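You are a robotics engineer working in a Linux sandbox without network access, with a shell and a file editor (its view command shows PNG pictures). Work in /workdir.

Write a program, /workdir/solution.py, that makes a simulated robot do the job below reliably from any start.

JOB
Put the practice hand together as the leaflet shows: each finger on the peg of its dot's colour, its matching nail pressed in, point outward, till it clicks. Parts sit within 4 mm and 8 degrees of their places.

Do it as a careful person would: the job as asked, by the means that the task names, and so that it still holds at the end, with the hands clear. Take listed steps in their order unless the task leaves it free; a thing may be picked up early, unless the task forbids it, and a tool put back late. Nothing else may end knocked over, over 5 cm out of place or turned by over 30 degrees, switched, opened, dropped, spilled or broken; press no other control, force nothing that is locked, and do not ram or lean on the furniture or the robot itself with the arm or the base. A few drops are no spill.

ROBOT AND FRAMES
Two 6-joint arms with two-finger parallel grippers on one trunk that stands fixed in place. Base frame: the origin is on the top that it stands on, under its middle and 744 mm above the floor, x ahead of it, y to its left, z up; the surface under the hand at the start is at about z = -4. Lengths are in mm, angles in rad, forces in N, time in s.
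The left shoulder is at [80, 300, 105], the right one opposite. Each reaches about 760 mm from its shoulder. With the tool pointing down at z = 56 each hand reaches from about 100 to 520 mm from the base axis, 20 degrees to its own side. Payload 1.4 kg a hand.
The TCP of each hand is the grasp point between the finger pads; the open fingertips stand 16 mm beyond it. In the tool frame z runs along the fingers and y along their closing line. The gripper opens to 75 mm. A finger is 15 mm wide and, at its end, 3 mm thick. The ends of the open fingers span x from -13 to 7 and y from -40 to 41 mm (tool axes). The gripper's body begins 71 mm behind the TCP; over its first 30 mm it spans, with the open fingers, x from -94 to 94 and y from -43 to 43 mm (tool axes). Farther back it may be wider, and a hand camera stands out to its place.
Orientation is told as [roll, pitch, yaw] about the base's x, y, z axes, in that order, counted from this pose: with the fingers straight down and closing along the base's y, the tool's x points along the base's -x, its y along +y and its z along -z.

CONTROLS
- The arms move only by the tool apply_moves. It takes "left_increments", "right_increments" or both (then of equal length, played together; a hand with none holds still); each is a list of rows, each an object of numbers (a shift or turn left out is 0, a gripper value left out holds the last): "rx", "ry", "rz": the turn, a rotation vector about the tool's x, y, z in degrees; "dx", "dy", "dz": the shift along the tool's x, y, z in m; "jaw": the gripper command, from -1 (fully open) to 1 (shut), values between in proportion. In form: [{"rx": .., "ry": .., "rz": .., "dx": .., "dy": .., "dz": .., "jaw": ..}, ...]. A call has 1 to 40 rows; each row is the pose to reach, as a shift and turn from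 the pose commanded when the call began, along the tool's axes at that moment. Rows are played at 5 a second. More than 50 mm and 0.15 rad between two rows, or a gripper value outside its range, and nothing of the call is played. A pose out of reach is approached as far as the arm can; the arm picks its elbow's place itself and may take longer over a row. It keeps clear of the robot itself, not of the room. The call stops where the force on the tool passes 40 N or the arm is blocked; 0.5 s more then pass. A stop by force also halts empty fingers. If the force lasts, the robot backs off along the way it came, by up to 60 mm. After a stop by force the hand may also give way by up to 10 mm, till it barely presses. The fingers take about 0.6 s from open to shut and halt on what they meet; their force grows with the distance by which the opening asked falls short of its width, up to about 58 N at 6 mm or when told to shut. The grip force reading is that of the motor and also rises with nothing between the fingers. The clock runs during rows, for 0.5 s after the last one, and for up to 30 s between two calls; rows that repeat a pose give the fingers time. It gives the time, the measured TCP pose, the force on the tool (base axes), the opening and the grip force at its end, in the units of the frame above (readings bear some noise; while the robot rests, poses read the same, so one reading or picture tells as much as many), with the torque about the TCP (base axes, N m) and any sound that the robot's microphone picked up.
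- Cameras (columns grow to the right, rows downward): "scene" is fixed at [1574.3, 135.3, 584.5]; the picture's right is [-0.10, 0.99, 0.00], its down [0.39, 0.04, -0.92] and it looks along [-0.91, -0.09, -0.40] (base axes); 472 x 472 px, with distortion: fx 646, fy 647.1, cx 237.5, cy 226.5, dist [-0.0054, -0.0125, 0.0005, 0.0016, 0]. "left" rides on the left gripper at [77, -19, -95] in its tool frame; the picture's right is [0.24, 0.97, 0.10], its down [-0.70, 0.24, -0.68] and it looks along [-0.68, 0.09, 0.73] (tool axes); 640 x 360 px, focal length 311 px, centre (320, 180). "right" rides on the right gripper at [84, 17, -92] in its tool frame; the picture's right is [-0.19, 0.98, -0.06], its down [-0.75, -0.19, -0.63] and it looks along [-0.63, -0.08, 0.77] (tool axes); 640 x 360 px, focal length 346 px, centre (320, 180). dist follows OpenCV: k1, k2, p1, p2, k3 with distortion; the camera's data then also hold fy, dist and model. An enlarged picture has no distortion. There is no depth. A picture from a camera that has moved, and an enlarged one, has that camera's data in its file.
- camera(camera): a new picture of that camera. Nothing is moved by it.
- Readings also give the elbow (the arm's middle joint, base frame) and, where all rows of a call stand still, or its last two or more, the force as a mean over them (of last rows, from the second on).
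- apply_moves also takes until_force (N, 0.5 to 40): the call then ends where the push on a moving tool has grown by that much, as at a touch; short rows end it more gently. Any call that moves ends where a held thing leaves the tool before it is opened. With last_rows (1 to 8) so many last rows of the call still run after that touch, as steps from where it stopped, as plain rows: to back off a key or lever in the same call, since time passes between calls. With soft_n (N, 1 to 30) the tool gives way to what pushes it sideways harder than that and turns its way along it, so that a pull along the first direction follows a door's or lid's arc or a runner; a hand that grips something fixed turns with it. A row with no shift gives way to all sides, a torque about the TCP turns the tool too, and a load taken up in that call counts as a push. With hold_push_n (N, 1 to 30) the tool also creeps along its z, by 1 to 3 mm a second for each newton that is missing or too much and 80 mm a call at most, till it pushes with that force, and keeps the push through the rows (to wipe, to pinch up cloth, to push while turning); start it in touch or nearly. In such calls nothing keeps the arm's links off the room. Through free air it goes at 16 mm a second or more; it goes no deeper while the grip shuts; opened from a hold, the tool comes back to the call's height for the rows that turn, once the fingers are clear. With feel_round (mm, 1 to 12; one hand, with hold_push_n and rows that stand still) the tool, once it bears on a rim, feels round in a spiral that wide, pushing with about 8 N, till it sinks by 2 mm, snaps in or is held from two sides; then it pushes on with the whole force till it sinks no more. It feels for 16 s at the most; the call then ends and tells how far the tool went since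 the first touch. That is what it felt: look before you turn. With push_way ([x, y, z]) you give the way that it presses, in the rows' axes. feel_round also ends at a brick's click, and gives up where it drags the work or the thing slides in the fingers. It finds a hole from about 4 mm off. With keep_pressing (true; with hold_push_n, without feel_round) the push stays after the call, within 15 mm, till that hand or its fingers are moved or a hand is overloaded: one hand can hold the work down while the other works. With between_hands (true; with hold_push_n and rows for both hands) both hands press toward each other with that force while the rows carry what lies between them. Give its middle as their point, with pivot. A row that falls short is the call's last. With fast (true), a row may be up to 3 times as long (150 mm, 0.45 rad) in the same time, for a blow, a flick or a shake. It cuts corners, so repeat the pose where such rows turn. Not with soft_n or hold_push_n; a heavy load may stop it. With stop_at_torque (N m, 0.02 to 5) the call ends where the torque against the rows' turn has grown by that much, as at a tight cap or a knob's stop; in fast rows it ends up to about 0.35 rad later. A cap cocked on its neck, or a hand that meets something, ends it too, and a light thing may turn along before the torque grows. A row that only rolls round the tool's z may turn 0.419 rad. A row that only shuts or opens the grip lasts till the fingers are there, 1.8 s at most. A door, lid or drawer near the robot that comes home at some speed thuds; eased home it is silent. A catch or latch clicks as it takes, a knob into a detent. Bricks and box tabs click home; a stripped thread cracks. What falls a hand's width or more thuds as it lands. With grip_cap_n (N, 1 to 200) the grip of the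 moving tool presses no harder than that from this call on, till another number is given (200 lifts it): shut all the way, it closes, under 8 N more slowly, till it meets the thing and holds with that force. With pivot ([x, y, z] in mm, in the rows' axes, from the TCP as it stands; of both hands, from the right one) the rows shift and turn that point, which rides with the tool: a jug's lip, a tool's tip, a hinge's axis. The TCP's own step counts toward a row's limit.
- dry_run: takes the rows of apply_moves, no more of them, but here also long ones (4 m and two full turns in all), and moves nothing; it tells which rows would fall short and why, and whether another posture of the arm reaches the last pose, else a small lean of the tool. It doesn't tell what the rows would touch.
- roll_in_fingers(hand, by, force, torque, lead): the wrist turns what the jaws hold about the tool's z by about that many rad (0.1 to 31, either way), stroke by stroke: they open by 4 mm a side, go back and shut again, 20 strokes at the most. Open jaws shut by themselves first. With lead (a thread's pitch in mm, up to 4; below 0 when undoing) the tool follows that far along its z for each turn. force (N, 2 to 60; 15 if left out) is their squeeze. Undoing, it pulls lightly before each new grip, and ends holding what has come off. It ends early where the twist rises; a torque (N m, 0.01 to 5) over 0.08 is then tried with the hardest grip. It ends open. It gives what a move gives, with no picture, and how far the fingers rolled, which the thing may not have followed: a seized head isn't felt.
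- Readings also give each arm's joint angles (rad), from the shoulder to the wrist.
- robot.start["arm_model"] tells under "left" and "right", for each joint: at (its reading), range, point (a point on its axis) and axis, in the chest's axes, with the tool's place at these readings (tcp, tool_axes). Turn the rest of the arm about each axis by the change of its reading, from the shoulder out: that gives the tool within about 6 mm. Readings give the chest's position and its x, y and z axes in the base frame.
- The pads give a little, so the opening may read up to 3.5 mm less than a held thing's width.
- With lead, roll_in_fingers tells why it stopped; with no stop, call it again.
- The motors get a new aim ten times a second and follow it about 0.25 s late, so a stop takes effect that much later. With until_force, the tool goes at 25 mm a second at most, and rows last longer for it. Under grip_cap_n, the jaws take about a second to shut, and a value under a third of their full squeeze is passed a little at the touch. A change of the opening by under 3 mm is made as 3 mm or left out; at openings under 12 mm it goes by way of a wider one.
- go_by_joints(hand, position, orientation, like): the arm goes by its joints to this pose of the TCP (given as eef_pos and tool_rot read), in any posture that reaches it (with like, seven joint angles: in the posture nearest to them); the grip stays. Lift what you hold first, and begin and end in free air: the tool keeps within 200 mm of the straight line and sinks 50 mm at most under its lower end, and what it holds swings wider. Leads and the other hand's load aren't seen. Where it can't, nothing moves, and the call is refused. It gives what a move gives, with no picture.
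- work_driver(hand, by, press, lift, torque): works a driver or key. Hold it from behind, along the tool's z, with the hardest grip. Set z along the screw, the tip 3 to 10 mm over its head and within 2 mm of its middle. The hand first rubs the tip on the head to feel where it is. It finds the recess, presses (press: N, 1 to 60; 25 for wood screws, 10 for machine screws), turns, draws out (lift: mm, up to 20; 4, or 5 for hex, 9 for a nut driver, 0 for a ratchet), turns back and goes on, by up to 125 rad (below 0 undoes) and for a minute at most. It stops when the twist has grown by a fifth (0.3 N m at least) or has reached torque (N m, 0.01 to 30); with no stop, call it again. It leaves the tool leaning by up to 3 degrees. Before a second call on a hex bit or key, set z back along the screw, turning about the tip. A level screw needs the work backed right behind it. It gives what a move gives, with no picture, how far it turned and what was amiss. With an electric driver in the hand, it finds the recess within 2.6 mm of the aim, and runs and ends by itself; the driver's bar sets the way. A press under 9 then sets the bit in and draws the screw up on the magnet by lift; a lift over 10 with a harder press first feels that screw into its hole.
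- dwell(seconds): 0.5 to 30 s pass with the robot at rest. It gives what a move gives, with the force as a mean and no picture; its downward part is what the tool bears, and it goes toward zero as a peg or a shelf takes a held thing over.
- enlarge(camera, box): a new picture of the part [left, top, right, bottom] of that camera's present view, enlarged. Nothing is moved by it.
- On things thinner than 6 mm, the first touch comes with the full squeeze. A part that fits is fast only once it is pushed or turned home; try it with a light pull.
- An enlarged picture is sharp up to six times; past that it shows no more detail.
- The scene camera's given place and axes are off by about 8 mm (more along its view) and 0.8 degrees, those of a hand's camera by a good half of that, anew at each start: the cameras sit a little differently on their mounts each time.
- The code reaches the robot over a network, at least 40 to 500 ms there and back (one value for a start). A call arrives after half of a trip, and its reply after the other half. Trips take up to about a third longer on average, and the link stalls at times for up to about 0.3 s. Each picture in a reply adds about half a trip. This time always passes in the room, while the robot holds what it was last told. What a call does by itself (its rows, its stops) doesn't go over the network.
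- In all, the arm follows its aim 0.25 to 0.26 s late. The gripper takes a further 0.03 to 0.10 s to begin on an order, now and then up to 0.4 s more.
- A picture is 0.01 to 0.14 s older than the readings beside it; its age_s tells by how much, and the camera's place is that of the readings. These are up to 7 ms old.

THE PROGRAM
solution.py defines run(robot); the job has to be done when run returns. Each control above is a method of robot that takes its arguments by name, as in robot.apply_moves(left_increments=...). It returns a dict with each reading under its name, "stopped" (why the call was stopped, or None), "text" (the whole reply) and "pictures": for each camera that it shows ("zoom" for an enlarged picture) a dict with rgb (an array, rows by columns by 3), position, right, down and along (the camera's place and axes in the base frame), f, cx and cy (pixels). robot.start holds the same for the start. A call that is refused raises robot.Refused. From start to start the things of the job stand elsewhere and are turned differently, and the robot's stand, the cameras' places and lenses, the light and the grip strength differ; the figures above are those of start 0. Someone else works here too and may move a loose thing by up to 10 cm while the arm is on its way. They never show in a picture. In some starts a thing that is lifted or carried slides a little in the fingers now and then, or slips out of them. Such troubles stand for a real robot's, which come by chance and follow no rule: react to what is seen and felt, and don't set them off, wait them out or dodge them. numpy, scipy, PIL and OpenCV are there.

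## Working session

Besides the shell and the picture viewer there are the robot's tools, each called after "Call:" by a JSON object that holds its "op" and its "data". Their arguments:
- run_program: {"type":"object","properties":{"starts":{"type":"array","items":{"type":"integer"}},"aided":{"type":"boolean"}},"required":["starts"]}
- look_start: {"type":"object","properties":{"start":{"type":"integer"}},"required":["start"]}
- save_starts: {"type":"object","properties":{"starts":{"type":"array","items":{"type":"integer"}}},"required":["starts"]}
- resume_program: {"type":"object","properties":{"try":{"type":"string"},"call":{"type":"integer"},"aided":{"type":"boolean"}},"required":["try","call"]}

Start 0 reads:
clock: 0.0
left_eef_pos: [396.4, 296.7, 121.3]
left_tool_rot: [-0.005, 0.016, 0.0]
left_wrist_force: [-0.6, 0.4, 0.3]
left_wrist_torque: [0.03, 0.01, 0.0]
left_grip_width: 75.1
left_gripper_force: 0.0
left_joint angles: [0.007, 0.442, 0.0, 1.302, 1.415, 1.566, 0.007]
left_elbow: [192.9, 299.0, 343.9]
right_eef_pos: [397.9, -296.7, 125.5]
right_tool_rot: [0.003, 0.011, 0.0]
right_wrist_force: [-0.4, 0.9, 0.2]
right_wrist_torque: [0.0, 0.02, 0.0]
right_grip_width: 75.1
right_gripper_force: 0.1
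right_joint angles: [0.007, 0.443, 0.0, 1.281, 1.429, 1.567, 0.009]
right_elbow: [193.0, -298.8, 343.1]
chest position: [-0.2, -0.1, 105.1]
chest axes: [[1.0, 0.0, 0.0], [0.0, 1.0, 0.0], [0.0, 0.0, 1.0]]
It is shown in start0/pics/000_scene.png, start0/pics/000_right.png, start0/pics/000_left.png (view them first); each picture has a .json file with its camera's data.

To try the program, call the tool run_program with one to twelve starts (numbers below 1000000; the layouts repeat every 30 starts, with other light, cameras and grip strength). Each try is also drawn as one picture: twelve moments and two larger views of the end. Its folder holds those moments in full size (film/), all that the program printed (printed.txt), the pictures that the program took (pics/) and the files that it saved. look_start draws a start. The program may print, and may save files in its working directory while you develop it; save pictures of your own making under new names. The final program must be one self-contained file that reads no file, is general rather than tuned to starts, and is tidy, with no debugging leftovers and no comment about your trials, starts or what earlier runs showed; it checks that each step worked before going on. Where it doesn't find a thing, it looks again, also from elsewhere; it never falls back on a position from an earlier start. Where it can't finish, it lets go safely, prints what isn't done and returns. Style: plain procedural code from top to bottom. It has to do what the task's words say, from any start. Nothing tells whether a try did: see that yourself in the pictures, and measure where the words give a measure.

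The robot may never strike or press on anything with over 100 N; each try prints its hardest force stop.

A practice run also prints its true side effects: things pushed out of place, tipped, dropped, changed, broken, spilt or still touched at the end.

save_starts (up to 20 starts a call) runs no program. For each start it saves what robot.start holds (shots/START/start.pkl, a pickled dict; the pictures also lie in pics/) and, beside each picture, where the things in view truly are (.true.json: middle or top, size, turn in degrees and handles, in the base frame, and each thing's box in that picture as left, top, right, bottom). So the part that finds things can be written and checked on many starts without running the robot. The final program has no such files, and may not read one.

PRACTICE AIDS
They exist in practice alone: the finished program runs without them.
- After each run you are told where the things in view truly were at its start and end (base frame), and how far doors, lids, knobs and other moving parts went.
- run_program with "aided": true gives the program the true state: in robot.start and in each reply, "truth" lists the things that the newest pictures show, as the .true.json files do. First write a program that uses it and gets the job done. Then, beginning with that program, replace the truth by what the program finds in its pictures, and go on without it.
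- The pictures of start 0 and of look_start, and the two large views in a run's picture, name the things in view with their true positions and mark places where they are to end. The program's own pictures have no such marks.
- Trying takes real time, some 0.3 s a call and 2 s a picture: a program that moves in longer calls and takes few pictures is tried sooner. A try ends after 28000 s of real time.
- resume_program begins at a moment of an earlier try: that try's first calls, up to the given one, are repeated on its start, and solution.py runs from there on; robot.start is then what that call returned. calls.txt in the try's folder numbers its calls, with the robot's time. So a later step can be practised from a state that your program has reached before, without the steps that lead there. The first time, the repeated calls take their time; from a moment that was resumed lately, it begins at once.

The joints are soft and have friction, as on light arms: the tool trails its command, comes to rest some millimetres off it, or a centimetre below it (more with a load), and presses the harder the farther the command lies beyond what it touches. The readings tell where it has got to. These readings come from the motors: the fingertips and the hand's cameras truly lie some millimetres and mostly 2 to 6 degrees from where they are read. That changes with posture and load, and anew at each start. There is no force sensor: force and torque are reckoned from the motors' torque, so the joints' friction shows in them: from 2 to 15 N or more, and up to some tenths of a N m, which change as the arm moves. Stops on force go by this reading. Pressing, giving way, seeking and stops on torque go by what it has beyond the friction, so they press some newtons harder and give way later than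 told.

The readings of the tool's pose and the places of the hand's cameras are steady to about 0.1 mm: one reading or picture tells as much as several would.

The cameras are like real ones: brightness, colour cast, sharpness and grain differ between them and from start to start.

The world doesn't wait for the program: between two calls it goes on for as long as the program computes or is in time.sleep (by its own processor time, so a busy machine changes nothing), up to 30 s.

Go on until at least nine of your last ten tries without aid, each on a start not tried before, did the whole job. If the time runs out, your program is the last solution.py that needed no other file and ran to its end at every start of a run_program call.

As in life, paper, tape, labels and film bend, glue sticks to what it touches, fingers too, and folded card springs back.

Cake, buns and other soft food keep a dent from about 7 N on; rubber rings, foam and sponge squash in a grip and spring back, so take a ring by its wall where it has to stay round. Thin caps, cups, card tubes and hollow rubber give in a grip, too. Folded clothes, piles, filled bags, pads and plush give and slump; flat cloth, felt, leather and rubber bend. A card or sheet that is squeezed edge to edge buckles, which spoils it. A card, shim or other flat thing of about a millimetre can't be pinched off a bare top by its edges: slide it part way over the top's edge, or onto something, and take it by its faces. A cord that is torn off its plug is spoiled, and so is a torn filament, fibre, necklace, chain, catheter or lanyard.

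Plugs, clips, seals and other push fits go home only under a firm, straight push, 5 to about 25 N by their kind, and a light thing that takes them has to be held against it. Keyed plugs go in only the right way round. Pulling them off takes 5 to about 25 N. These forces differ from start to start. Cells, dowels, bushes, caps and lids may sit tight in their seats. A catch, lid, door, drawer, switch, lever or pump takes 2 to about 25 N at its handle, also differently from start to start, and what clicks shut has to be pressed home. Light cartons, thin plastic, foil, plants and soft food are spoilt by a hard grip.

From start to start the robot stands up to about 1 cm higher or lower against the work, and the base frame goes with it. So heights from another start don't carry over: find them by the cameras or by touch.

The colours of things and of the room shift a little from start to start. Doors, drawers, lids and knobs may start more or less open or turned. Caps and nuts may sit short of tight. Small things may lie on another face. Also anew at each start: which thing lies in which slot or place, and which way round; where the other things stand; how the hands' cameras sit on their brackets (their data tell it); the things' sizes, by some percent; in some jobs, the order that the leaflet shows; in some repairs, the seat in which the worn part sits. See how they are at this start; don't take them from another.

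```bash
cd /workdir; ls -laR . | head -50; cat start0/pics/*.json; nproc; python3 -c "import cv2, numpy, scipy; print(cv2.__version__, numpy.__version__, scipy.__version__)"
```

```text
.:
total 16
drwxr-xr-x  4 agent agent 4096 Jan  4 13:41 .
drwxr-xr-x 22 root  root  4096 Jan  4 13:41 ..
drwxr-xr-x  2 agent agent 4096 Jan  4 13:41 pics
drwxr-xr-x  3 agent agent 4096 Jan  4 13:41 start0

./pics:
total 8
drwxr-xr-x 2 agent agent 4096 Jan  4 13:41 .
drwxr-xr-x 4 agent agent 4096 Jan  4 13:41 ..

./start0:
total 12
drwxr-xr-x 3 agent agent 4096 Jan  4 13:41 .
drwxr-xr-x 4 agent agent 4096 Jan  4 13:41 ..
drwxr-xr-x 2 agent agent 4096 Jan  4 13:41 pics

./start0/pics:
total 928
drwxr-xr-x 2 agent agent   4096 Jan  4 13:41 .
drwxr-xr-x 3 agent agent   4096 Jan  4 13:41 ..
-rw-r--r-- 1 agent agent    195 Jan  1  1970 000_left.json
-rw-r--r-- 1 agent agent 264339 Jan  1  1970 000_left.png
-rw-r--r-- 1 agent agent    197 Jan  1  1970 000_right.json
-rw-r--r-- 1 agent agent 328018 Jan  1  1970 000_right.png
-rw-r--r-- 1 agent agent    273 Jan  1  1970 000_scene.json
-rw-r--r-- 1 agent agent 329087 Jan  1  1970 000_scene.png
{"position": [320.0, 277.4, 217.8], "right": [-0.237, 0.9659, -0.1039], "down": [0.7053, 0.2447, 0.6653], "along": [0.6681, 0.0844, -0.7393], "f": 310.6, "cx": 320.0, "cy": 180.0, "age_s": 0.035}{"position": [315.8, -281.6, 219.0], "right": [0.1967, 0.9786, 0.0593], "down": [0.7583, -0.1901, 0.6236], "along": [0.6217, -0.0778, -0.7794], "f": 345.6, "cx": 320.0, "cy": 180.0, "age_s": 0.029}{"position": [1574.3, 135.3, 584.5], "right": [-0.1025, 0.9947, 0.0], "down": [0.3949, 0.0407, -0.9178], "along": [-0.913, -0.0941, -0.397], "f": 646.0, "cx": 237.5, "cy": 226.5, "fy": 647.1, "dist": [-0.0054, -0.0125, 0.0005, 0.0016, 0], "model": "radial", "age_s": 0.022}2
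4.12.0 2.3.5 1.16.1
```

View /workdir/start0/pics/000_scene.png

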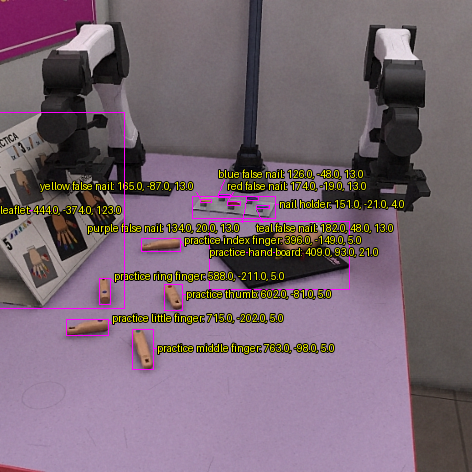

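View /workdir/start0/pics/000_right.png

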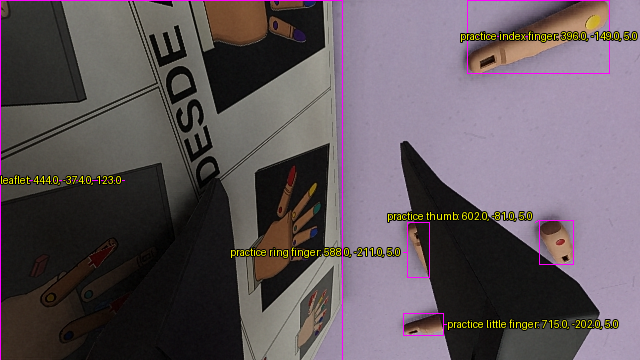

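View /workdir/start0/pics/000_left.png

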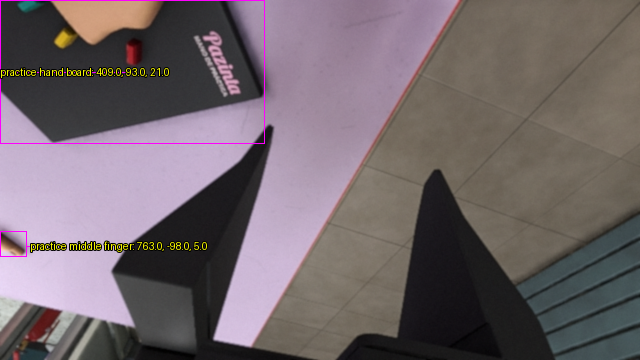

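Call:
{"op": "save_starts", "data": {"starts": [0,1,2,3,4,5,6,7,8,9,10,11,12,13,14,15,16,17,18,19]}}

```text
shots/0: start.pkl, pics/000_scene.true.json, pics/000_right.true.json, pics/000_left.true.json
shots/1: start.pkl, pics/000_scene.true.json, pics/000_right.true.json, pics/000_left.true.json
shots/2: start.pkl, pics/000_scene.true.json, pics/000_right.true.json, pics/000_left.true.json
shots/3: start.pkl, pics/000_scene.true.json, pics/000_right.true.json, pics/000_left.true.json
shots/4: start.pkl, pics/000_scene.true.json, pics/000_right.true.json, pics/000_left.true.json
shots/5: start.pkl, pics/000_scene.true.json, pics/000_right.true.json, pics/000_left.true.json
shots/6: start.pkl, pics/000_scene.true.json, pics/000_right.true.json, pics/000_left.true.json
shots/7: start.pkl, pics/000_scene.true.json, pics/000_right.true.json, pics/000_left.true.json
shots/8: start.pkl, pics/000_scene.true.json, pics/000_right.true.json, pics/000_left.true.json
shots/9: start.pkl, pics/000_scene.true.json, pics/000_right.true.json, pics/000_left.true.json
shots/10: start.pkl, pics/000_scene.true.json, pics/000_right.true.json, pics/000_left.true.json
shots/11: start.pkl, pics/000_scene.true.json, pics/000_right.true.json, pics/000_left.true.json
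shots/12: start.pkl, pics/000_scene.true.json, pics/000_right.true.json, pics/000_left.true.json
shots/13: start.pkl, pics/000_scene.true.json, pics/000_right.true.json, pics/000_left.true.json
shots/14: start.pkl, pics/000_scene.true.json, pics/000_right.true.json, pics/000_left.true.json
shots/15: start.pkl, pics/000_scene.true.json, pics/000_right.true.json, pics/000_left.true.json
shots/16: start.pkl, pics/000_scene.true.json, pics/000_right.true.json, pics/000_left.true.json
shots/17: start.pkl, pics/000_scene.true.json, pics/000_right.true.json, pics/000_left.true.json
shots/18: start.pkl, pics/000_scene.true.json, pics/000_right.true.json, pics/000_left.true.json
shots/19: start.pkl, pics/000_scene.true.json, pics/000_right.true.json, pics/000_left.true.json
```

Call:
{"op": "look_start", "data": {"start": 1}}

```text
clock: 0.0
left_eef_pos: [396.2, 296.4, 116.4]
left_tool_rot: [-0.005, 0.017, 0.0]
left_wrist_force: [-0.2, -0.6, -0.1]
left_wrist_torque: [0.01, -0.01, -0.02]
left_grip_width: 75.0
left_gripper_force: 0.0
left_joint angles: [0.007, 0.44, 0.0, 1.323, 1.396, 1.566, 0.007]
left_elbow: [192.0, 299.0, 344.1]
right_eef_pos: [396.6, -296.5, 121.3]
right_tool_rot: [0.003, 0.026, 0.001]
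right_wrist_force: [0.3, 0.4, 0.2]
right_wrist_torque: [0.01, 0.0, -0.01]
right_grip_width: 75.0
right_gripper_force: 0.1
right_joint angles: [0.007, 0.452, 0.0, 1.286, 1.429, 1.567, 0.005]
right_elbow: [195.0, -298.8, 342.1]
chest position: [-0.2, 0.1, 104.9]
chest axes: [[1.0, 0.0, 0.0], [0.0, 1.0, 0.0], [0.0, 0.0, 1.0]]
head pan, tilt: [0.093, 1.068]
pictures: runs/002_start1/pics/000_scene.png, runs/002_start1/pics/000_right.png, runs/002_start1/pics/000_left.png
```

```bash
cd /workdir; cat shots/0/pics/000_scene.true.json; echo; cat shots/0/pics/000_left.true.json; echo; ls shots/0/pics; python3 -c "
import pickle
s=pickle.load(open('shots/0/start.pkl','rb'))
for k,v in s.items():
    if k!='pictures': print(k, v)
for k,v in s['pictures'].items():
    print(k, {a:(b if a!='rgb' else b.shape) for a,b in v.items()})
"
python3 -c "
import cv2, numpy as np
for g in range(2):
    ims=[cv2.imread(f'shots/{i}/pics/000_scene.png') for i in range(g*9,g*9+9)]
    cv2.imwrite(f'pics/m{g}.png', np.vstack([np.hstack(ims[r*3:r*3+3]) for r in range(3)]))
"
```

```text
{"time_s": 0.0, "things": [{"name": "practice hand board", "centre": [409.0, 93.0, 21.0], "size": [195.0, 218.0, 49.0], "yaw": 30.0, "tilt": 0, "foot_top_z": [-4.0, 45.0], "box": [209, 221, 349, 289]}, {"name": "practice thumb", "centre": [602.0, -81.0, 5.0], "size": [20.0, 60.0, 19.0], "yaw": 118.0, "tilt": 0, "foot_top_z": [-4.0, 15.0], "box": [164, 284, 182, 310]}, {"name": "practice index finger", "centre": [396.0, -149.0, 5.0], "size": [17.0, 77.0, 19.0], "yaw": 17.0, "tilt": 0, "foot_top_z": [-4.0, 15.0], "box": [141, 238, 180, 251]}, {"name": "practice middle finger", "centre": [763.0, -98.0, 5.0], "size": [17.0, 88.0, 19.0], "yaw": 114.0, "tilt": 0, "foot_top_z": [-4.0, 15.0], "box": [132, 329, 153, 369]},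 {"name": "practice ring finger", "centre": [588.0, -211.0, 5.0], "size": [17.0, 82.0, 19.0], "yaw": -71.0, "tilt": 0, "foot_top_z": [-4.0, 15.0], "box": [99, 278, 110, 304]}, {"name": "practice little finger", "centre": [715.0, -202.0, 5.0], "size": [15.0, 64.0, 19.0], "yaw": 18.0, "tilt": 0, "foot_top_z": [-4.0, 15.0], "box": [66, 319, 108, 335]}, {"name": "red false nail", "centre": [174.0, -19.0, 13.0], "size": [16.0, 28.0, 9.0], "yaw": 173.0, "tilt": 0, "foot_top_z": [8.0, 17.0], "box": [227, 201, 240, 205]}, {"name": "yellow false nail", "centre": [165.0, -87.0, 13.0], "size": [14.0, 28.0, 9.0], "yaw": 173.0, "tilt": 0, "foot_top_z": [8.0, 17.0], "box": [200, 199, 211, 202]}, {"name": "teal false nail", "centre": [182.0, 48.0, 13.0], "size": [14.0, 28.0, 9.0], "yaw": 173.0, "tilt": 0, "foot_top_z": [8.0, 17.0], "box": [256, 205, 269, 208]}, {"name": "blue false nail", "centre": [126.0, -48.0, 13.0], "size": [14.0, 28.0, 9.0], "yaw": 173.0, "tilt": 0, "foot_top_z": [8.0, 17.0], "box": [218, 194, 230, 197]}, {"name": "purple false nail", "centre": [134.0, 20.0, 13.0], "size": [12.0, 28.0, 9.0], "yaw": 173.0, "tilt": 0, "foot_top_z": [8.0, 17.0], "box": [246, 196, 258, 200]}, {"name": "leaflet", "centre": [444.0, -374.0, 123.0], "size": [402.0, 184.0, 254.0], "yaw": 175.0, "tilt": 0, "foot_top_z": [-4.0, 250.0], "box": [-10, 112, 124, 308]}, {"name": "nail holder", "centre": [151.0, -21.0, 4.0], "size": [85.0, 185.0, 17.0], "yaw": 173.0, "tilt": 0, "foot_top_z": [-4.0, 13.0], "box": [192, 196, 275, 218]}]}
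{"time_s": 0.0, "things": [{"name": "practice hand board", "centre": [409.0, 93.0, 21.0], "size": [195.0, 218.0, 49.0], "yaw": 30.0, "tilt": 0, "foot_top_z": [-4.0, 45.0], "box": [0, 0, 264, 143]}, {"name": "practice thumb", "centre": [602.0, -81.0, 5.0], "size": [20.0, 60.0, 19.0], "yaw": 118.0, "tilt": 0, "foot_top_z": [-4.0, 15.0]}, {"name": "practice index finger", "centre": [396.0, -149.0, 5.0], "size": [17.0, 77.0, 19.0], "yaw": 17.0, "tilt": 0, "foot_top_z": [-4.0, 15.0]}, {"name": "practice middle finger", "centre": [763.0, -98.0, 5.0], "size": [17.0, 88.0, 19.0], "yaw": 114.0, "tilt": 0, "foot_top_z": [-4.0, 15.0], "box": [0, 231, 26, 256]}, {"name": "practice ring finger", "centre": [588.0, -211.0, 5.0], "size": [17.0, 82.0, 19.0], "yaw": -71.0, "tilt": 0, "foot_top_z": [-4.0, 15.0]}, {"name": "practice little finger", "centre": [715.0, -202.0, 5.0], "size": [15.0, 64.0, 19.0], "yaw": 18.0, "tilt": 0, "foot_top_z": [-4.0, 15.0]}, {"name": "red false nail", "centre": [174.0, -19.0, 13.0], "size": [16.0, 28.0, 9.0], "yaw": 173.0, "tilt": 0, "foot_top_z": [8.0, 17.0]}, {"name": "yellow false nail", "centre": [165.0, -87.0, 13.0], "size": [14.0, 28.0, 9.0], "yaw": 173.0, "tilt": 0, "foot_top_z": [8.0, 17.0]}, {"name": "teal false nail", "centre": [182.0, 48.0, 13.0], "size": [14.0, 28.0, 9.0], "yaw": 173.0, "tilt": 0, "foot_top_z": [8.0, 17.0]}, {"name": "blue false nail", "centre": [126.0, -48.0, 13.0], "size": [14.0, 28.0, 9.0], "yaw": 173.0, "tilt": 0, "foot_top_z": [8.0, 17.0]}, {"name": "purple false nail", "centre": [134.0, 20.0, 13.0], "size": [12.0, 28.0, 9.0], "yaw": 173.0, "tilt": 0, "foot_top_z": [8.0, 17.0]}, {"name": "leaflet", "centre": [444.0, -374.0, 123.0], "size": [402.0, 184.0, 254.0], "yaw": 175.0, "tilt": 0, "foot_top_z": [-4.0, 250.0]}, {"name":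 "nail holder", "centre": [151.0, -21.0, 4.0], "size": [85.0, 185.0, 17.0], "yaw": 173.0, "tilt": 0, "foot_top_z": [-4.0, 13.0]}]}
000_left.json
000_left.png
000_left.true.json
000_right.json
000_right.png
000_right.true.json
000_scene.json
000_scene.png
000_scene.true.json
stopped None
text clock: 0.0
left_eef_pos: [396.4, 296.7, 121.3]
left_tool_rot: [-0.005, 0.016, 0.0]
left_wrist_force: [-0.6, 0.4, 0.3]
left_wrist_torque: [0.03, 0.01, 0.0]
left_grip_width: 75.1
left_gripper_force: 0.0
left_joint angles: [0.007, 0.442, 0.0, 1.302, 1.415, 1.566, 0.007]
left_elbow: [192.9, 299.0, 343.9]
right_eef_pos: [397.9, -296.7, 125.5]
right_tool_rot: [0.003, 0.011, 0.0]
right_wrist_force: [-0.4, 0.9, 0.2]
right_wrist_torque: [0.0, 0.02, 0.0]
right_grip_width: 75.1
right_gripper_force: 0.1
right_joint angles: [0.007, 0.443, 0.0, 1.281, 1.429, 1.567, 0.009]
right_elbow: [193.0, -298.8, 343.1]
chest position: [-0.2, -0.1, 105.1]
chest axes: [[1.0, 0.0, 0.0], [0.0, 1.0, 0.0], [0.0, 0.0, 1.0]]
clock 0.0
left_eef_pos [396.4, 296.7, 121.3]
left_tool_rot [-0.005, 0.016, 0.0]
left_wrist_force [-0.6, 0.4, 0.3]
left_wrist_torque [0.03, 0.01, 0.0]
left_grip_width 75.1
left_gripper_force 0.0
left_joint angles [0.007, 0.442, 0.0, 1.302, 1.415, 1.566, 0.007]
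left_elbow [192.9, 299.0, 343.9]
right_eef_pos [397.9, -296.7, 125.5]
right_tool_rot [0.003, 0.011, 0.0]
right_wrist_force [-0.4, 0.9, 0.2]
right_wrist_torque [0.0, 0.02, 0.0]
right_grip_width 75.1
right_gripper_force 0.1
right_joint angles [0.007, 0.443, 0.0, 1.281, 1.429, 1.567, 0.009]
right_elbow [193.0, -298.8, 343.1]
chest position [-0.2, -0.1, 105.1]
chest axes [[1.0, 0.0, 0.0], [0.0, 1.0, 0.0], [0.0, 0.0, 1.0]]
arm_model {'left': {'at': [0.00716, 0.44087, 0.0, 1.30219, 1.41476, 1.56608, 0.00698], 'range': [[-2.58309, 3.01942], [-1.53589, 2.05949], [0.0, 0.0], [0.03491, 3.05433], [-1.53589, 1.53589], [0.03491, 3.10669], [-2.05949, 2.05949]], 'point': [[60.0, 300.0, -40.9], [80.0, 299.8, 0.0], [80.0, 299.8, 0.0], [192.7, 299.0, 238.8], [444.3, 297.2, 255.9], [482.6, 296.9, 181.2], [442.5, 297.1, 146.6]], 'axis': [[0.0, 0.0, -1.0], [0.0072, 1.0, 0.0], [0.0, 0.0, 0.0], [0.0072, 1.0, 0.0], [0.0072, 1.0, 0.0], [0.9998, -0.0072, -0.0164], [0.0164, 0.0046, 0.9999]], 'slides': [False, False, False, False, False, False, False], 'tcp': [396.4, 296.5, 16.3], 'tool_axes': [[-0.9999, 0.0002, 0.0164], [0.0002, 1.0, -0.0046], [-0.0164, -0.0046, -0.9999]]}, 'right': {'at': [0.00716, 0.44349, 0.0, 1.28037, 1.42873, 1.56678, 0.00785], 'range': [[-2.58309, 3.01942], [-1.53589, 2.05949], [0.0, 0.0], [0.03491, 3.05433], [-1.53589, 1.53589], [0.03491, 3.10669], [-2.05949, 2.05949]], 'point': [[60.0, -300.0, -40.9], [80.0, -299.8, 0.0], [80.0, -299.8, 0.0], [193.3, -299.0, 238.5], [444.5, -297.2, 260.4], [483.2, -297.0, 186.0], [443.4, -297.1, 151.1]], 'axis': [[0.0, 0.0, 1.0], [-0.0071, 1.0, 0.0], [0.0, 0.0, 0.0], [-0.0071, 1.0, 0.0], [-0.0071, 1.0, 0.0], [-0.9999, -0.0071, 0.0109], [-0.011, 0.004, -0.9999]], 'slides': [False, False, False, False, False, False, False], 'tcp': [397.9, -296.6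, 20.6], 'tool_axes': [[-0.9999, 0.0008, 0.011], [0.0008, 1.0, 0.004], [-0.011, 0.004, -0.9999]]}}
scene {'position': array([1574.3,  135.3,  584.5]), 'right': array([-0.1025,  0.9947,  0.    ]), 'down': array([ 0.3949,  0.0407, -0.9178]), 'along': array([-0.913 , -0.0941, -0.397 ]), 'f': 646.0, 'cx': 237.5, 'cy': 226.5, 'fy': 647.1, 'dist': array([-0.0054, -0.0125,  0.0005,  0.0016,  0.    ]), 'model': 'radial', 'age_s': 0.022, 'rgb': (472, 472, 3)}
right {'position': array([ 315.8, -281.6,  219. ]), 'right': array([0.1967, 0.9786, 0.0593]), 'down': array([ 0.7583, -0.1901,  0.6236]), 'along': array([ 0.6217, -0.0778, -0.7794]), 'f': 345.6, 'cx': 320.0, 'cy': 180.0, 'age_s': 0.029, 'rgb': (360, 640, 3)}
left {'position': array([320. , 277.4, 217.8]), 'right': array([-0.237 ,  0.9659, -0.1039]), 'down': array([0.7053, 0.2447, 0.6653]), 'along': array([ 0.6681,  0.0844, -0.7393]), 'f': 310.6, 'cx': 320.0, 'cy': 180.0, 'age_s': 0.035, 'rgb': (360, 640, 3)}
```

View /workdir/pics/m0.png

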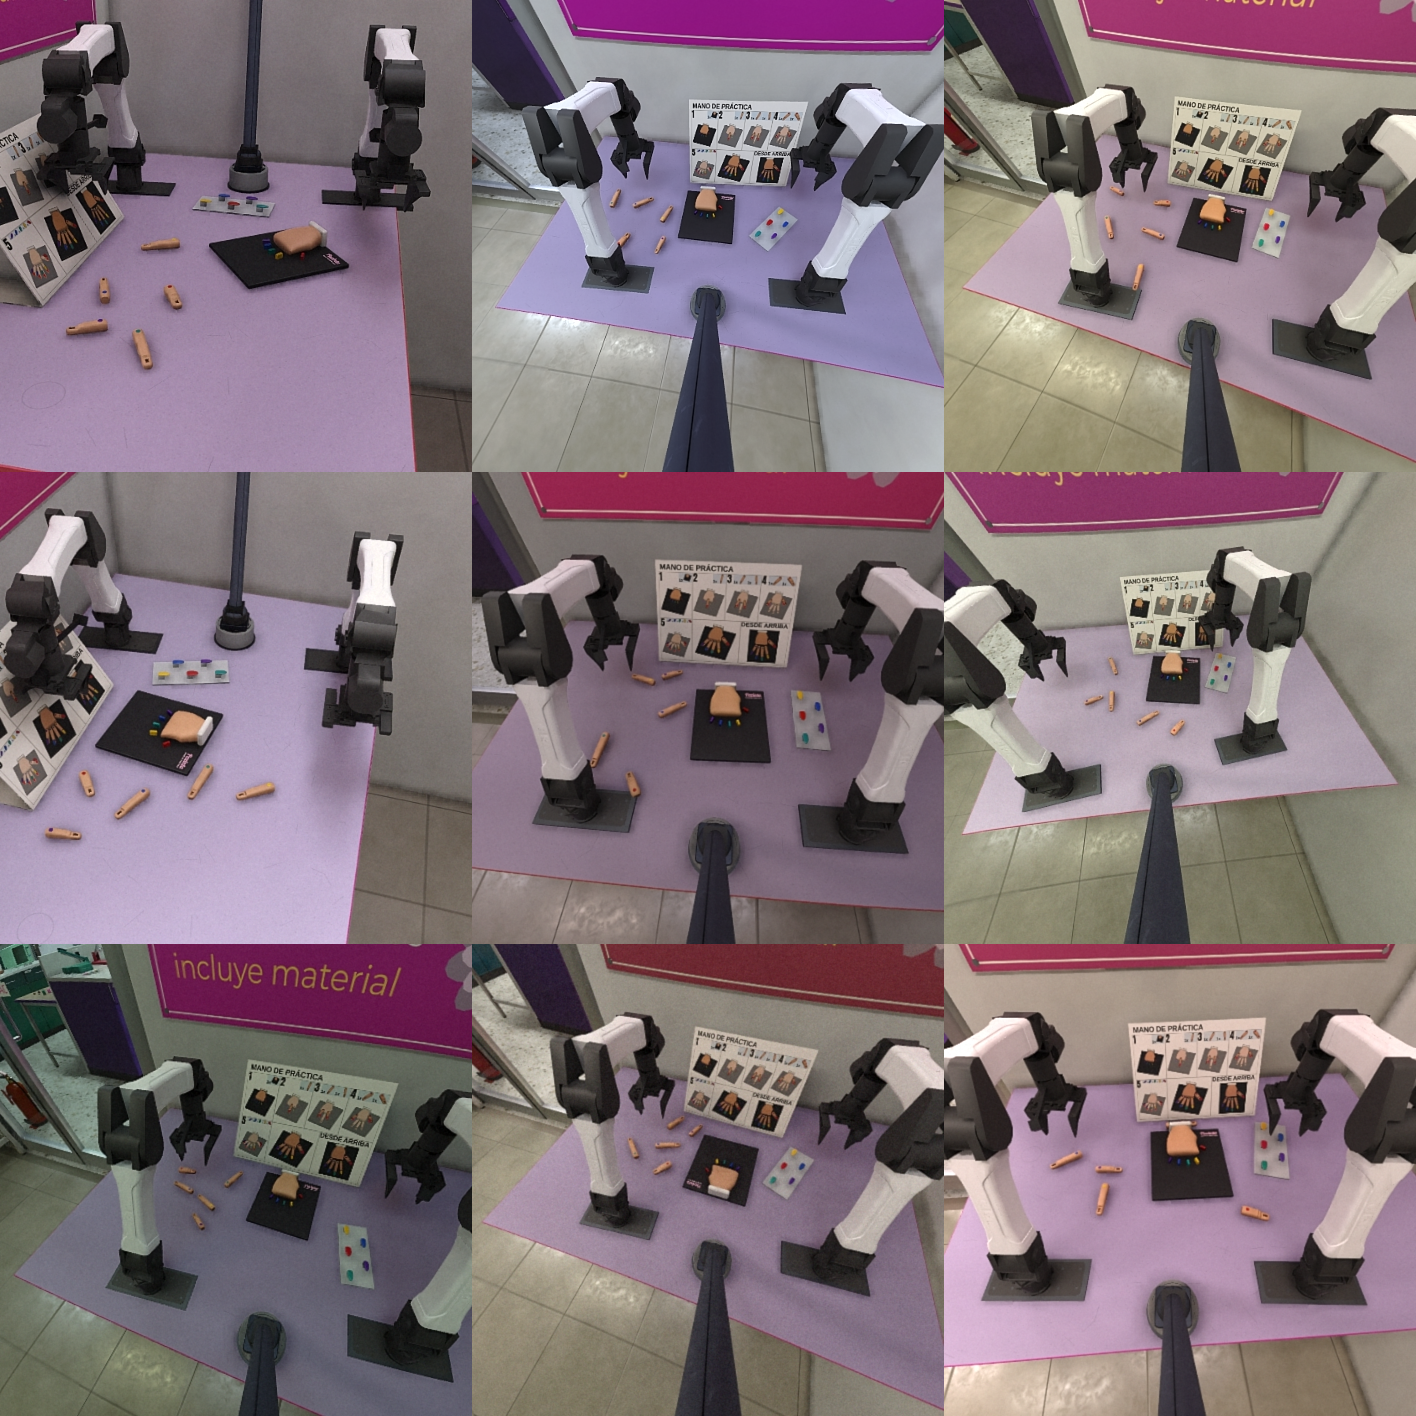

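View /workdir/pics/m1.png

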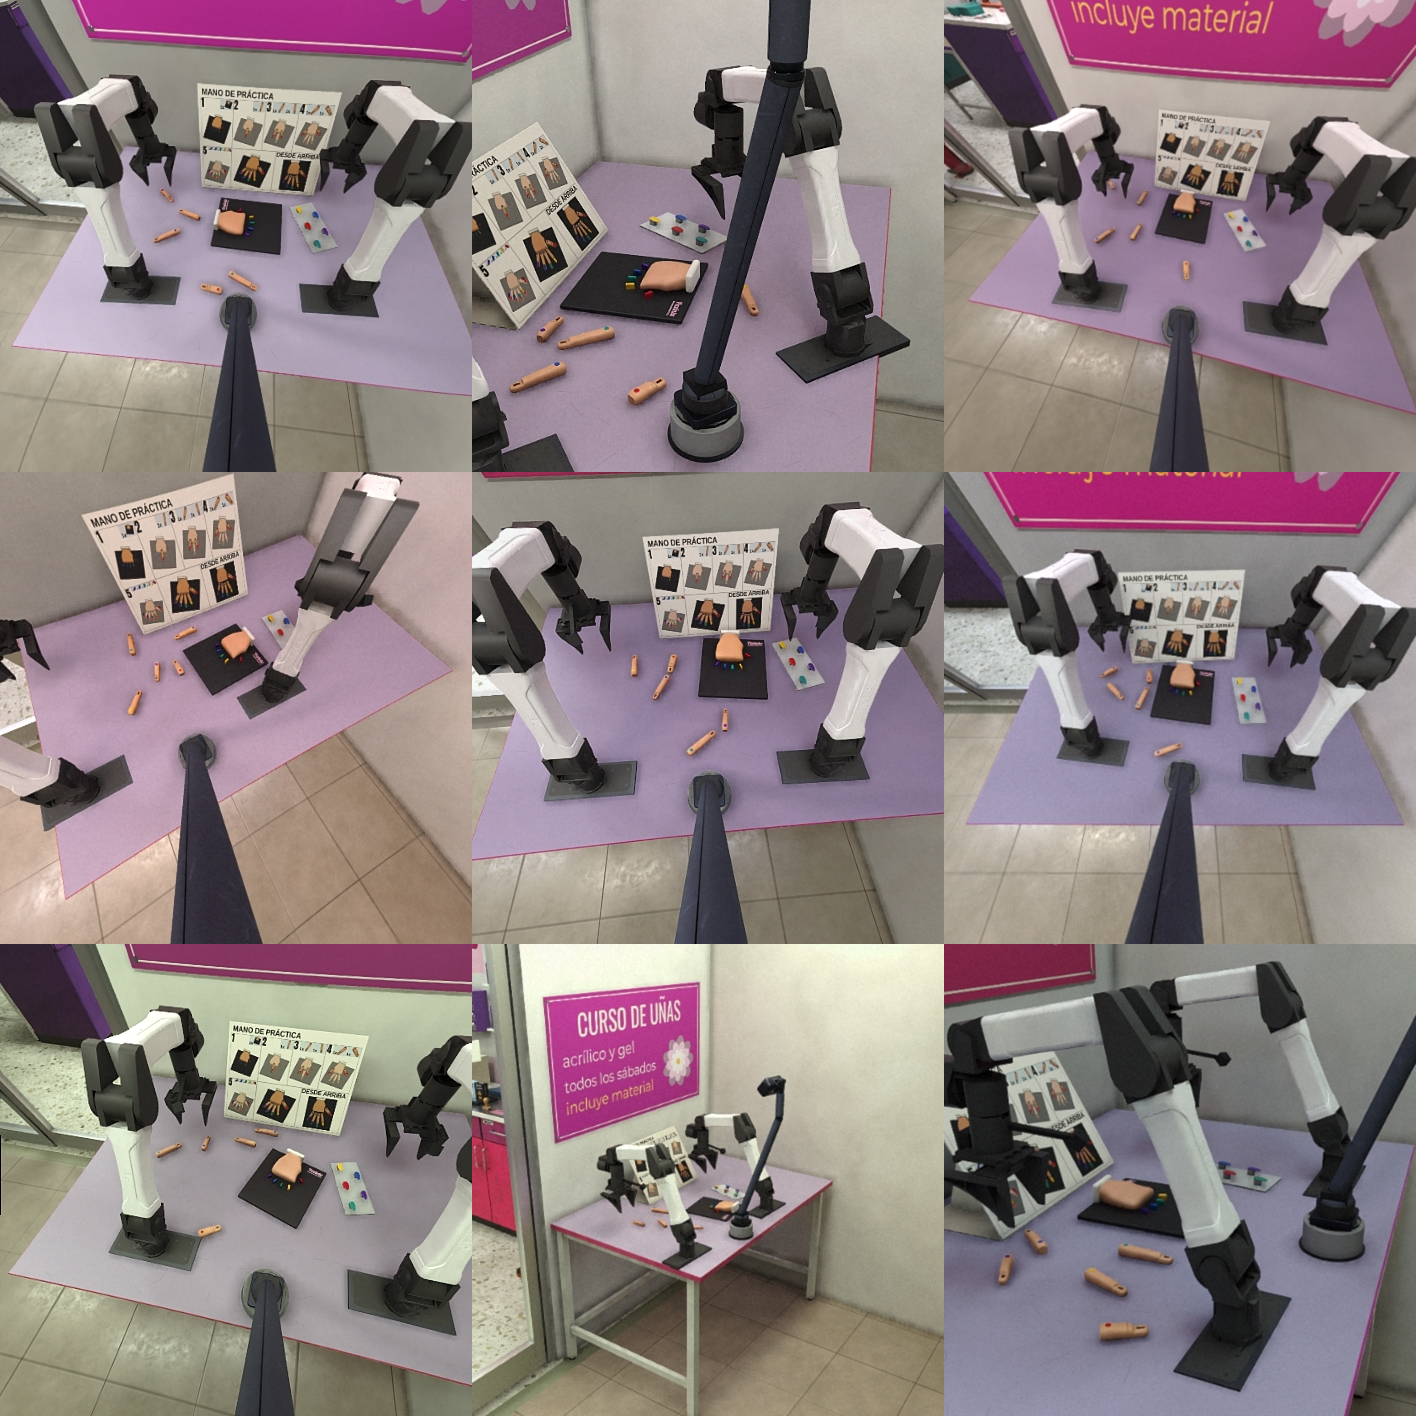

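Call:
{"op": "save_starts", "data": {"starts": [20,21,22,23,24,25,26,27,28,29,30,31,32,33,34,35,36,37,38,39]}}

```text
shots/20: start.pkl, pics/000_scene.true.json, pics/000_right.true.json, pics/000_left.true.json
shots/21: start.pkl, pics/000_scene.true.json, pics/000_right.true.json, pics/000_left.true.json
shots/22: start.pkl, pics/000_scene.true.json, pics/000_right.true.json, pics/000_left.true.json
shots/23: start.pkl, pics/000_scene.true.json, pics/000_right.true.json, pics/000_left.true.json
shots/24: start.pkl, pics/000_scene.true.json, pics/000_right.true.json, pics/000_left.true.json
shots/25: start.pkl, pics/000_scene.true.json, pics/000_right.true.json, pics/000_left.true.json
shots/26: start.pkl, pics/000_scene.true.json, pics/000_right.true.json, pics/000_left.true.json
shots/27: start.pkl, pics/000_scene.true.json, pics/000_right.true.json, pics/000_left.true.json
shots/28: start.pkl, pics/000_scene.true.json, pics/000_right.true.json, pics/000_left.true.json
shots/29: start.pkl, pics/000_scene.true.json, pics/000_right.true.json, pics/000_left.true.json
shots/30: start.pkl, pics/000_scene.true.json, pics/000_right.true.json, pics/000_left.true.json
shots/31: start.pkl, pics/000_scene.true.json, pics/000_right.true.json, pics/000_left.true.json
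shots/32: start.pkl, pics/000_scene.true.json, pics/000_right.true.json, pics/000_left.true.json
shots/33: start.pkl, pics/000_scene.true.json, pics/000_right.true.json, pics/000_left.true.json
shots/34: start.pkl, pics/000_scene.true.json, pics/000_right.true.json, pics/000_left.true.json
shots/35: start.pkl, pics/000_scene.true.json, pics/000_right.true.json, pics/000_left.true.json
shots/36: start.pkl, pics/000_scene.true.json, pics/000_right.true.json, pics/000_left.true.json
shots/37: start.pkl, pics/000_scene.true.json, pics/000_right.true.json, pics/000_left.true.json
shots/38: start.pkl, pics/000_scene.true.json, pics/000_right.true.json, pics/000_left.true.json
shots/39: start.pkl, pics/000_scene.true.json, pics/000_right.true.json, pics/000_left.true.json
```

```bash
cd /workdir; mkdir -p dev; cat > dev/plot.py <<'E'
import cv2, numpy as np, json, pickle
def truth(i):
    T={}
    for c in ('scene','left','right'):
        for t in json.load(open(f'/workdir/shots/{i}/pics/000_{c}.true.json'))['things']:
            T[t['name']]=t
    return T
if __name__=='__main__':
  ims=[]
  for i in range(30):
    T=truth(i)
    s=pickle.load(open(f'shots/{i}/start.pkl','rb'))
    im=np.full((290,320,3),255,np.uint8)
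    P=lambda x,y:(int(160-y*0.3),int(270-x*0.3))
    for y in (300,-300):
        cv2.circle(im,P(60,y),8,(0,0,0),-1); cv2.circle(im,P(60,y),int(500*.3),(200,200,200),1)
    cv2.circle(im,P(0,0),12,(0,0,0),-1)
    for n,t in T.items():
        c=t['centre'];a=np.radians(t['yaw']);sx,sy=t['size'][:2]
        pts=[P(c[0]+u*sx/2*np.cos(a)-v*sy/2*np.sin(a),c[1]+u*sx/2*np.sin(a)+v*sy/2*np.cos(a)) for u,v in((1,1),(1,-1),(-1,-1),(-1,1))]
        col=(0,0,255) if 'finger' in n or 'thumb' in n else (255,0,0) if 'nail' in n else (0,140,0) if 'leaf' in n else (0,0,0)
        cv2.polylines(im,[np.array(pts)],True,col,1)
        if 'board' in n: cv2.line(im,P(*c[:2]),P(c[0]-100*np.sin(a),c[1]+100*np.cos(a)),col,2)
    cv2.putText(im,str(i),(5,15),0,0.5,(0,0,0)); cv2.rectangle(im,(0,0),(319,289),(0,0,0))
    ims.append(im)
  cv2.imwrite('pics/lay.png',np.vstack([np.hstack(ims[r*6:r*6+6]) for r in range(5)]))
  for i in range(40):
    T=truth(i); s=pickle.load(open(f'shots/{i}/start.pkl','rb')); p=s['pictures']['scene']
    b=T.get('practice hand board');h=T.get('nail holder');l=T.get('leaflet')
    print(i,len(T),p['position'],p['f'],p['rgb'].shape[:2],p.get('model'),'head' if 'head pan, tilt' in s else '',b['centre'],b['size'],b['yaw'],b['foot_top_z'],h and (h['centre'],h['yaw'],h['size']),l['centre'],l['yaw'])
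E
python3 dev/plot.py
```

```text
0 13 [1574.3  135.3  584.5] 646.0 (472, 472) radial  [409.0, 93.0, 21.0] [195.0, 218.0, 49.0] 30.0 [-4.0, 45.0] ([151.0, -21.0, 4.0], 173.0, [85.0, 185.0, 17.0]) [444.0, -374.0, 123.0] 175.0
1 13 [-90.1   6.4 617.9] 190.5 (472, 472) radial head [323.0, 25.0, 24.0] [198.0, 221.0, 50.0] -92.0 [-1.0, 49.0] ([292.0, -222.0, 8.0], -130.0, [86.0, 187.0, 17.0]) [584.0, -81.0, 127.0] -88.0
2 13 [-86.5  15.8 622.8] 219.4 (472, 472) radial head [376.0, 13.0, 17.0] [206.0, 230.0, 52.0] -94.0 [-9.0, 43.0] ([404.0, -190.0, 0.0], -103.0, [90.0, 195.0, 18.0]) [648.0, 17.0, 123.0] -91.0
3 13 [1303.1  173.5  959.5] 613.2 (472, 472) radial  [375.0, -111.0, 22.0] [197.0, 220.0, 50.0] -13.0 [-3.0, 47.0] ([162.0, -86.0, 6.0], -168.0, [86.0, 187.0, 17.0]) [424.0, -371.0, 121.0] 173.0
4 13 [-79.1   5.9 629.7] 260.5 (472, 472) radial head [311.0, -25.0, 18.0] [207.0, 232.0, 52.0] -88.0 [-9.0, 44.0] ([344.0, -252.0, 0.0], -92.0, [91.0, 196.0, 18.0]) [639.0, 7.0, 127.0] -90.0
5 12 [-89.3 -15.  619.8] 190.9 (472, 472) radial head [382.0, -114.0, 17.0] [204.0, 228.0, 52.0] -106.0 [-9.0, 42.0] ([374.0, -310.0, 0.0], -121.0, [89.0, 193.0, 18.0]) [623.0, -174.0, 117.0] -96.0
6 13 [-81.1  20.2 630.1] 241.5 (472, 472) radial head [387.0, 2.0, 21.0] [190.0, 213.0, 48.0] -97.0 [-3.0, 45.0] ([263.0, -209.0, 6.0], -87.0, [83.0, 180.0, 17.0]) [636.0, -15.0, 140.0] -96.0
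7 13 [-88.9  15.9 620.5] 209.0 (472, 472) radial head [311.0, 23.0, 19.0] [217.0, 242.0, 55.0] 85.0 [-8.0, 46.0] ([350.0, -209.0, 1.0], -117.0, [95.0, 205.0, 19.0]) [619.0, 14.0, 123.0] -97.0
8 13 [-82.3   0.8 625.6] 257.0 (472, 472) radial head [382.0, -48.0, 23.0] [220.0, 246.0, 56.0] -86.0 [-5.0, 51.0] ([436.0, -302.0, 5.0], -101.0, [96.0, 209.0, 19.0]) [654.0, -74.0, 121.0] -86.0
9 13 [-90.2   3.8 617.7] 196.1 (472, 472) radial head [315.0, -22.0, 24.0] [217.0, 243.0, 55.0] -5.0 [-3.0, 52.0] ([323.0, -257.0, 7.0], -71.0, [95.0, 206.0, 19.0]) [584.0, -56.0, 140.0] -92.0
10 13 [-612.8  321.4  675.7] 651.2 (472, 472) radial  [409.0, -70.0, 22.0] [211.0, 236.0, 53.0] 138.0 [-4.0, 49.0] ([572.0, -254.0, 5.0], -71.0, [92.0, 200.0, 18.0]) [587.0, 97.0, 120.0] -44.0
11 13 [-84.7  10.8 623.7] 186.2 (472, 472) radial head [418.0, 28.0, 20.0] [204.0, 228.0, 51.0] -96.0 [-6.0, 46.0] ([389.0, -211.0, 3.0], -66.0, [89.0, 193.0, 18.0]) [661.0, -27.0, 128.0] -95.0Traceback (most recent call last):
  File "/workdir/dev/plot.py", line 30, in <module>
    print(i,len(T),p['position'],p['f'],p['rgb'].shape[:2],p.get('model'),'head' if 'head pan, tilt' in s else '',b['centre'],b['size'],b['yaw'],b['foot_top_z'],h and (h['centre'],h['yaw'],h['size']),l['centre'],l['yaw'])
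                                                                                                                                                                                                        ~^^^^^^^^^^
TypeError: 'NoneType' object is not subscriptable
```

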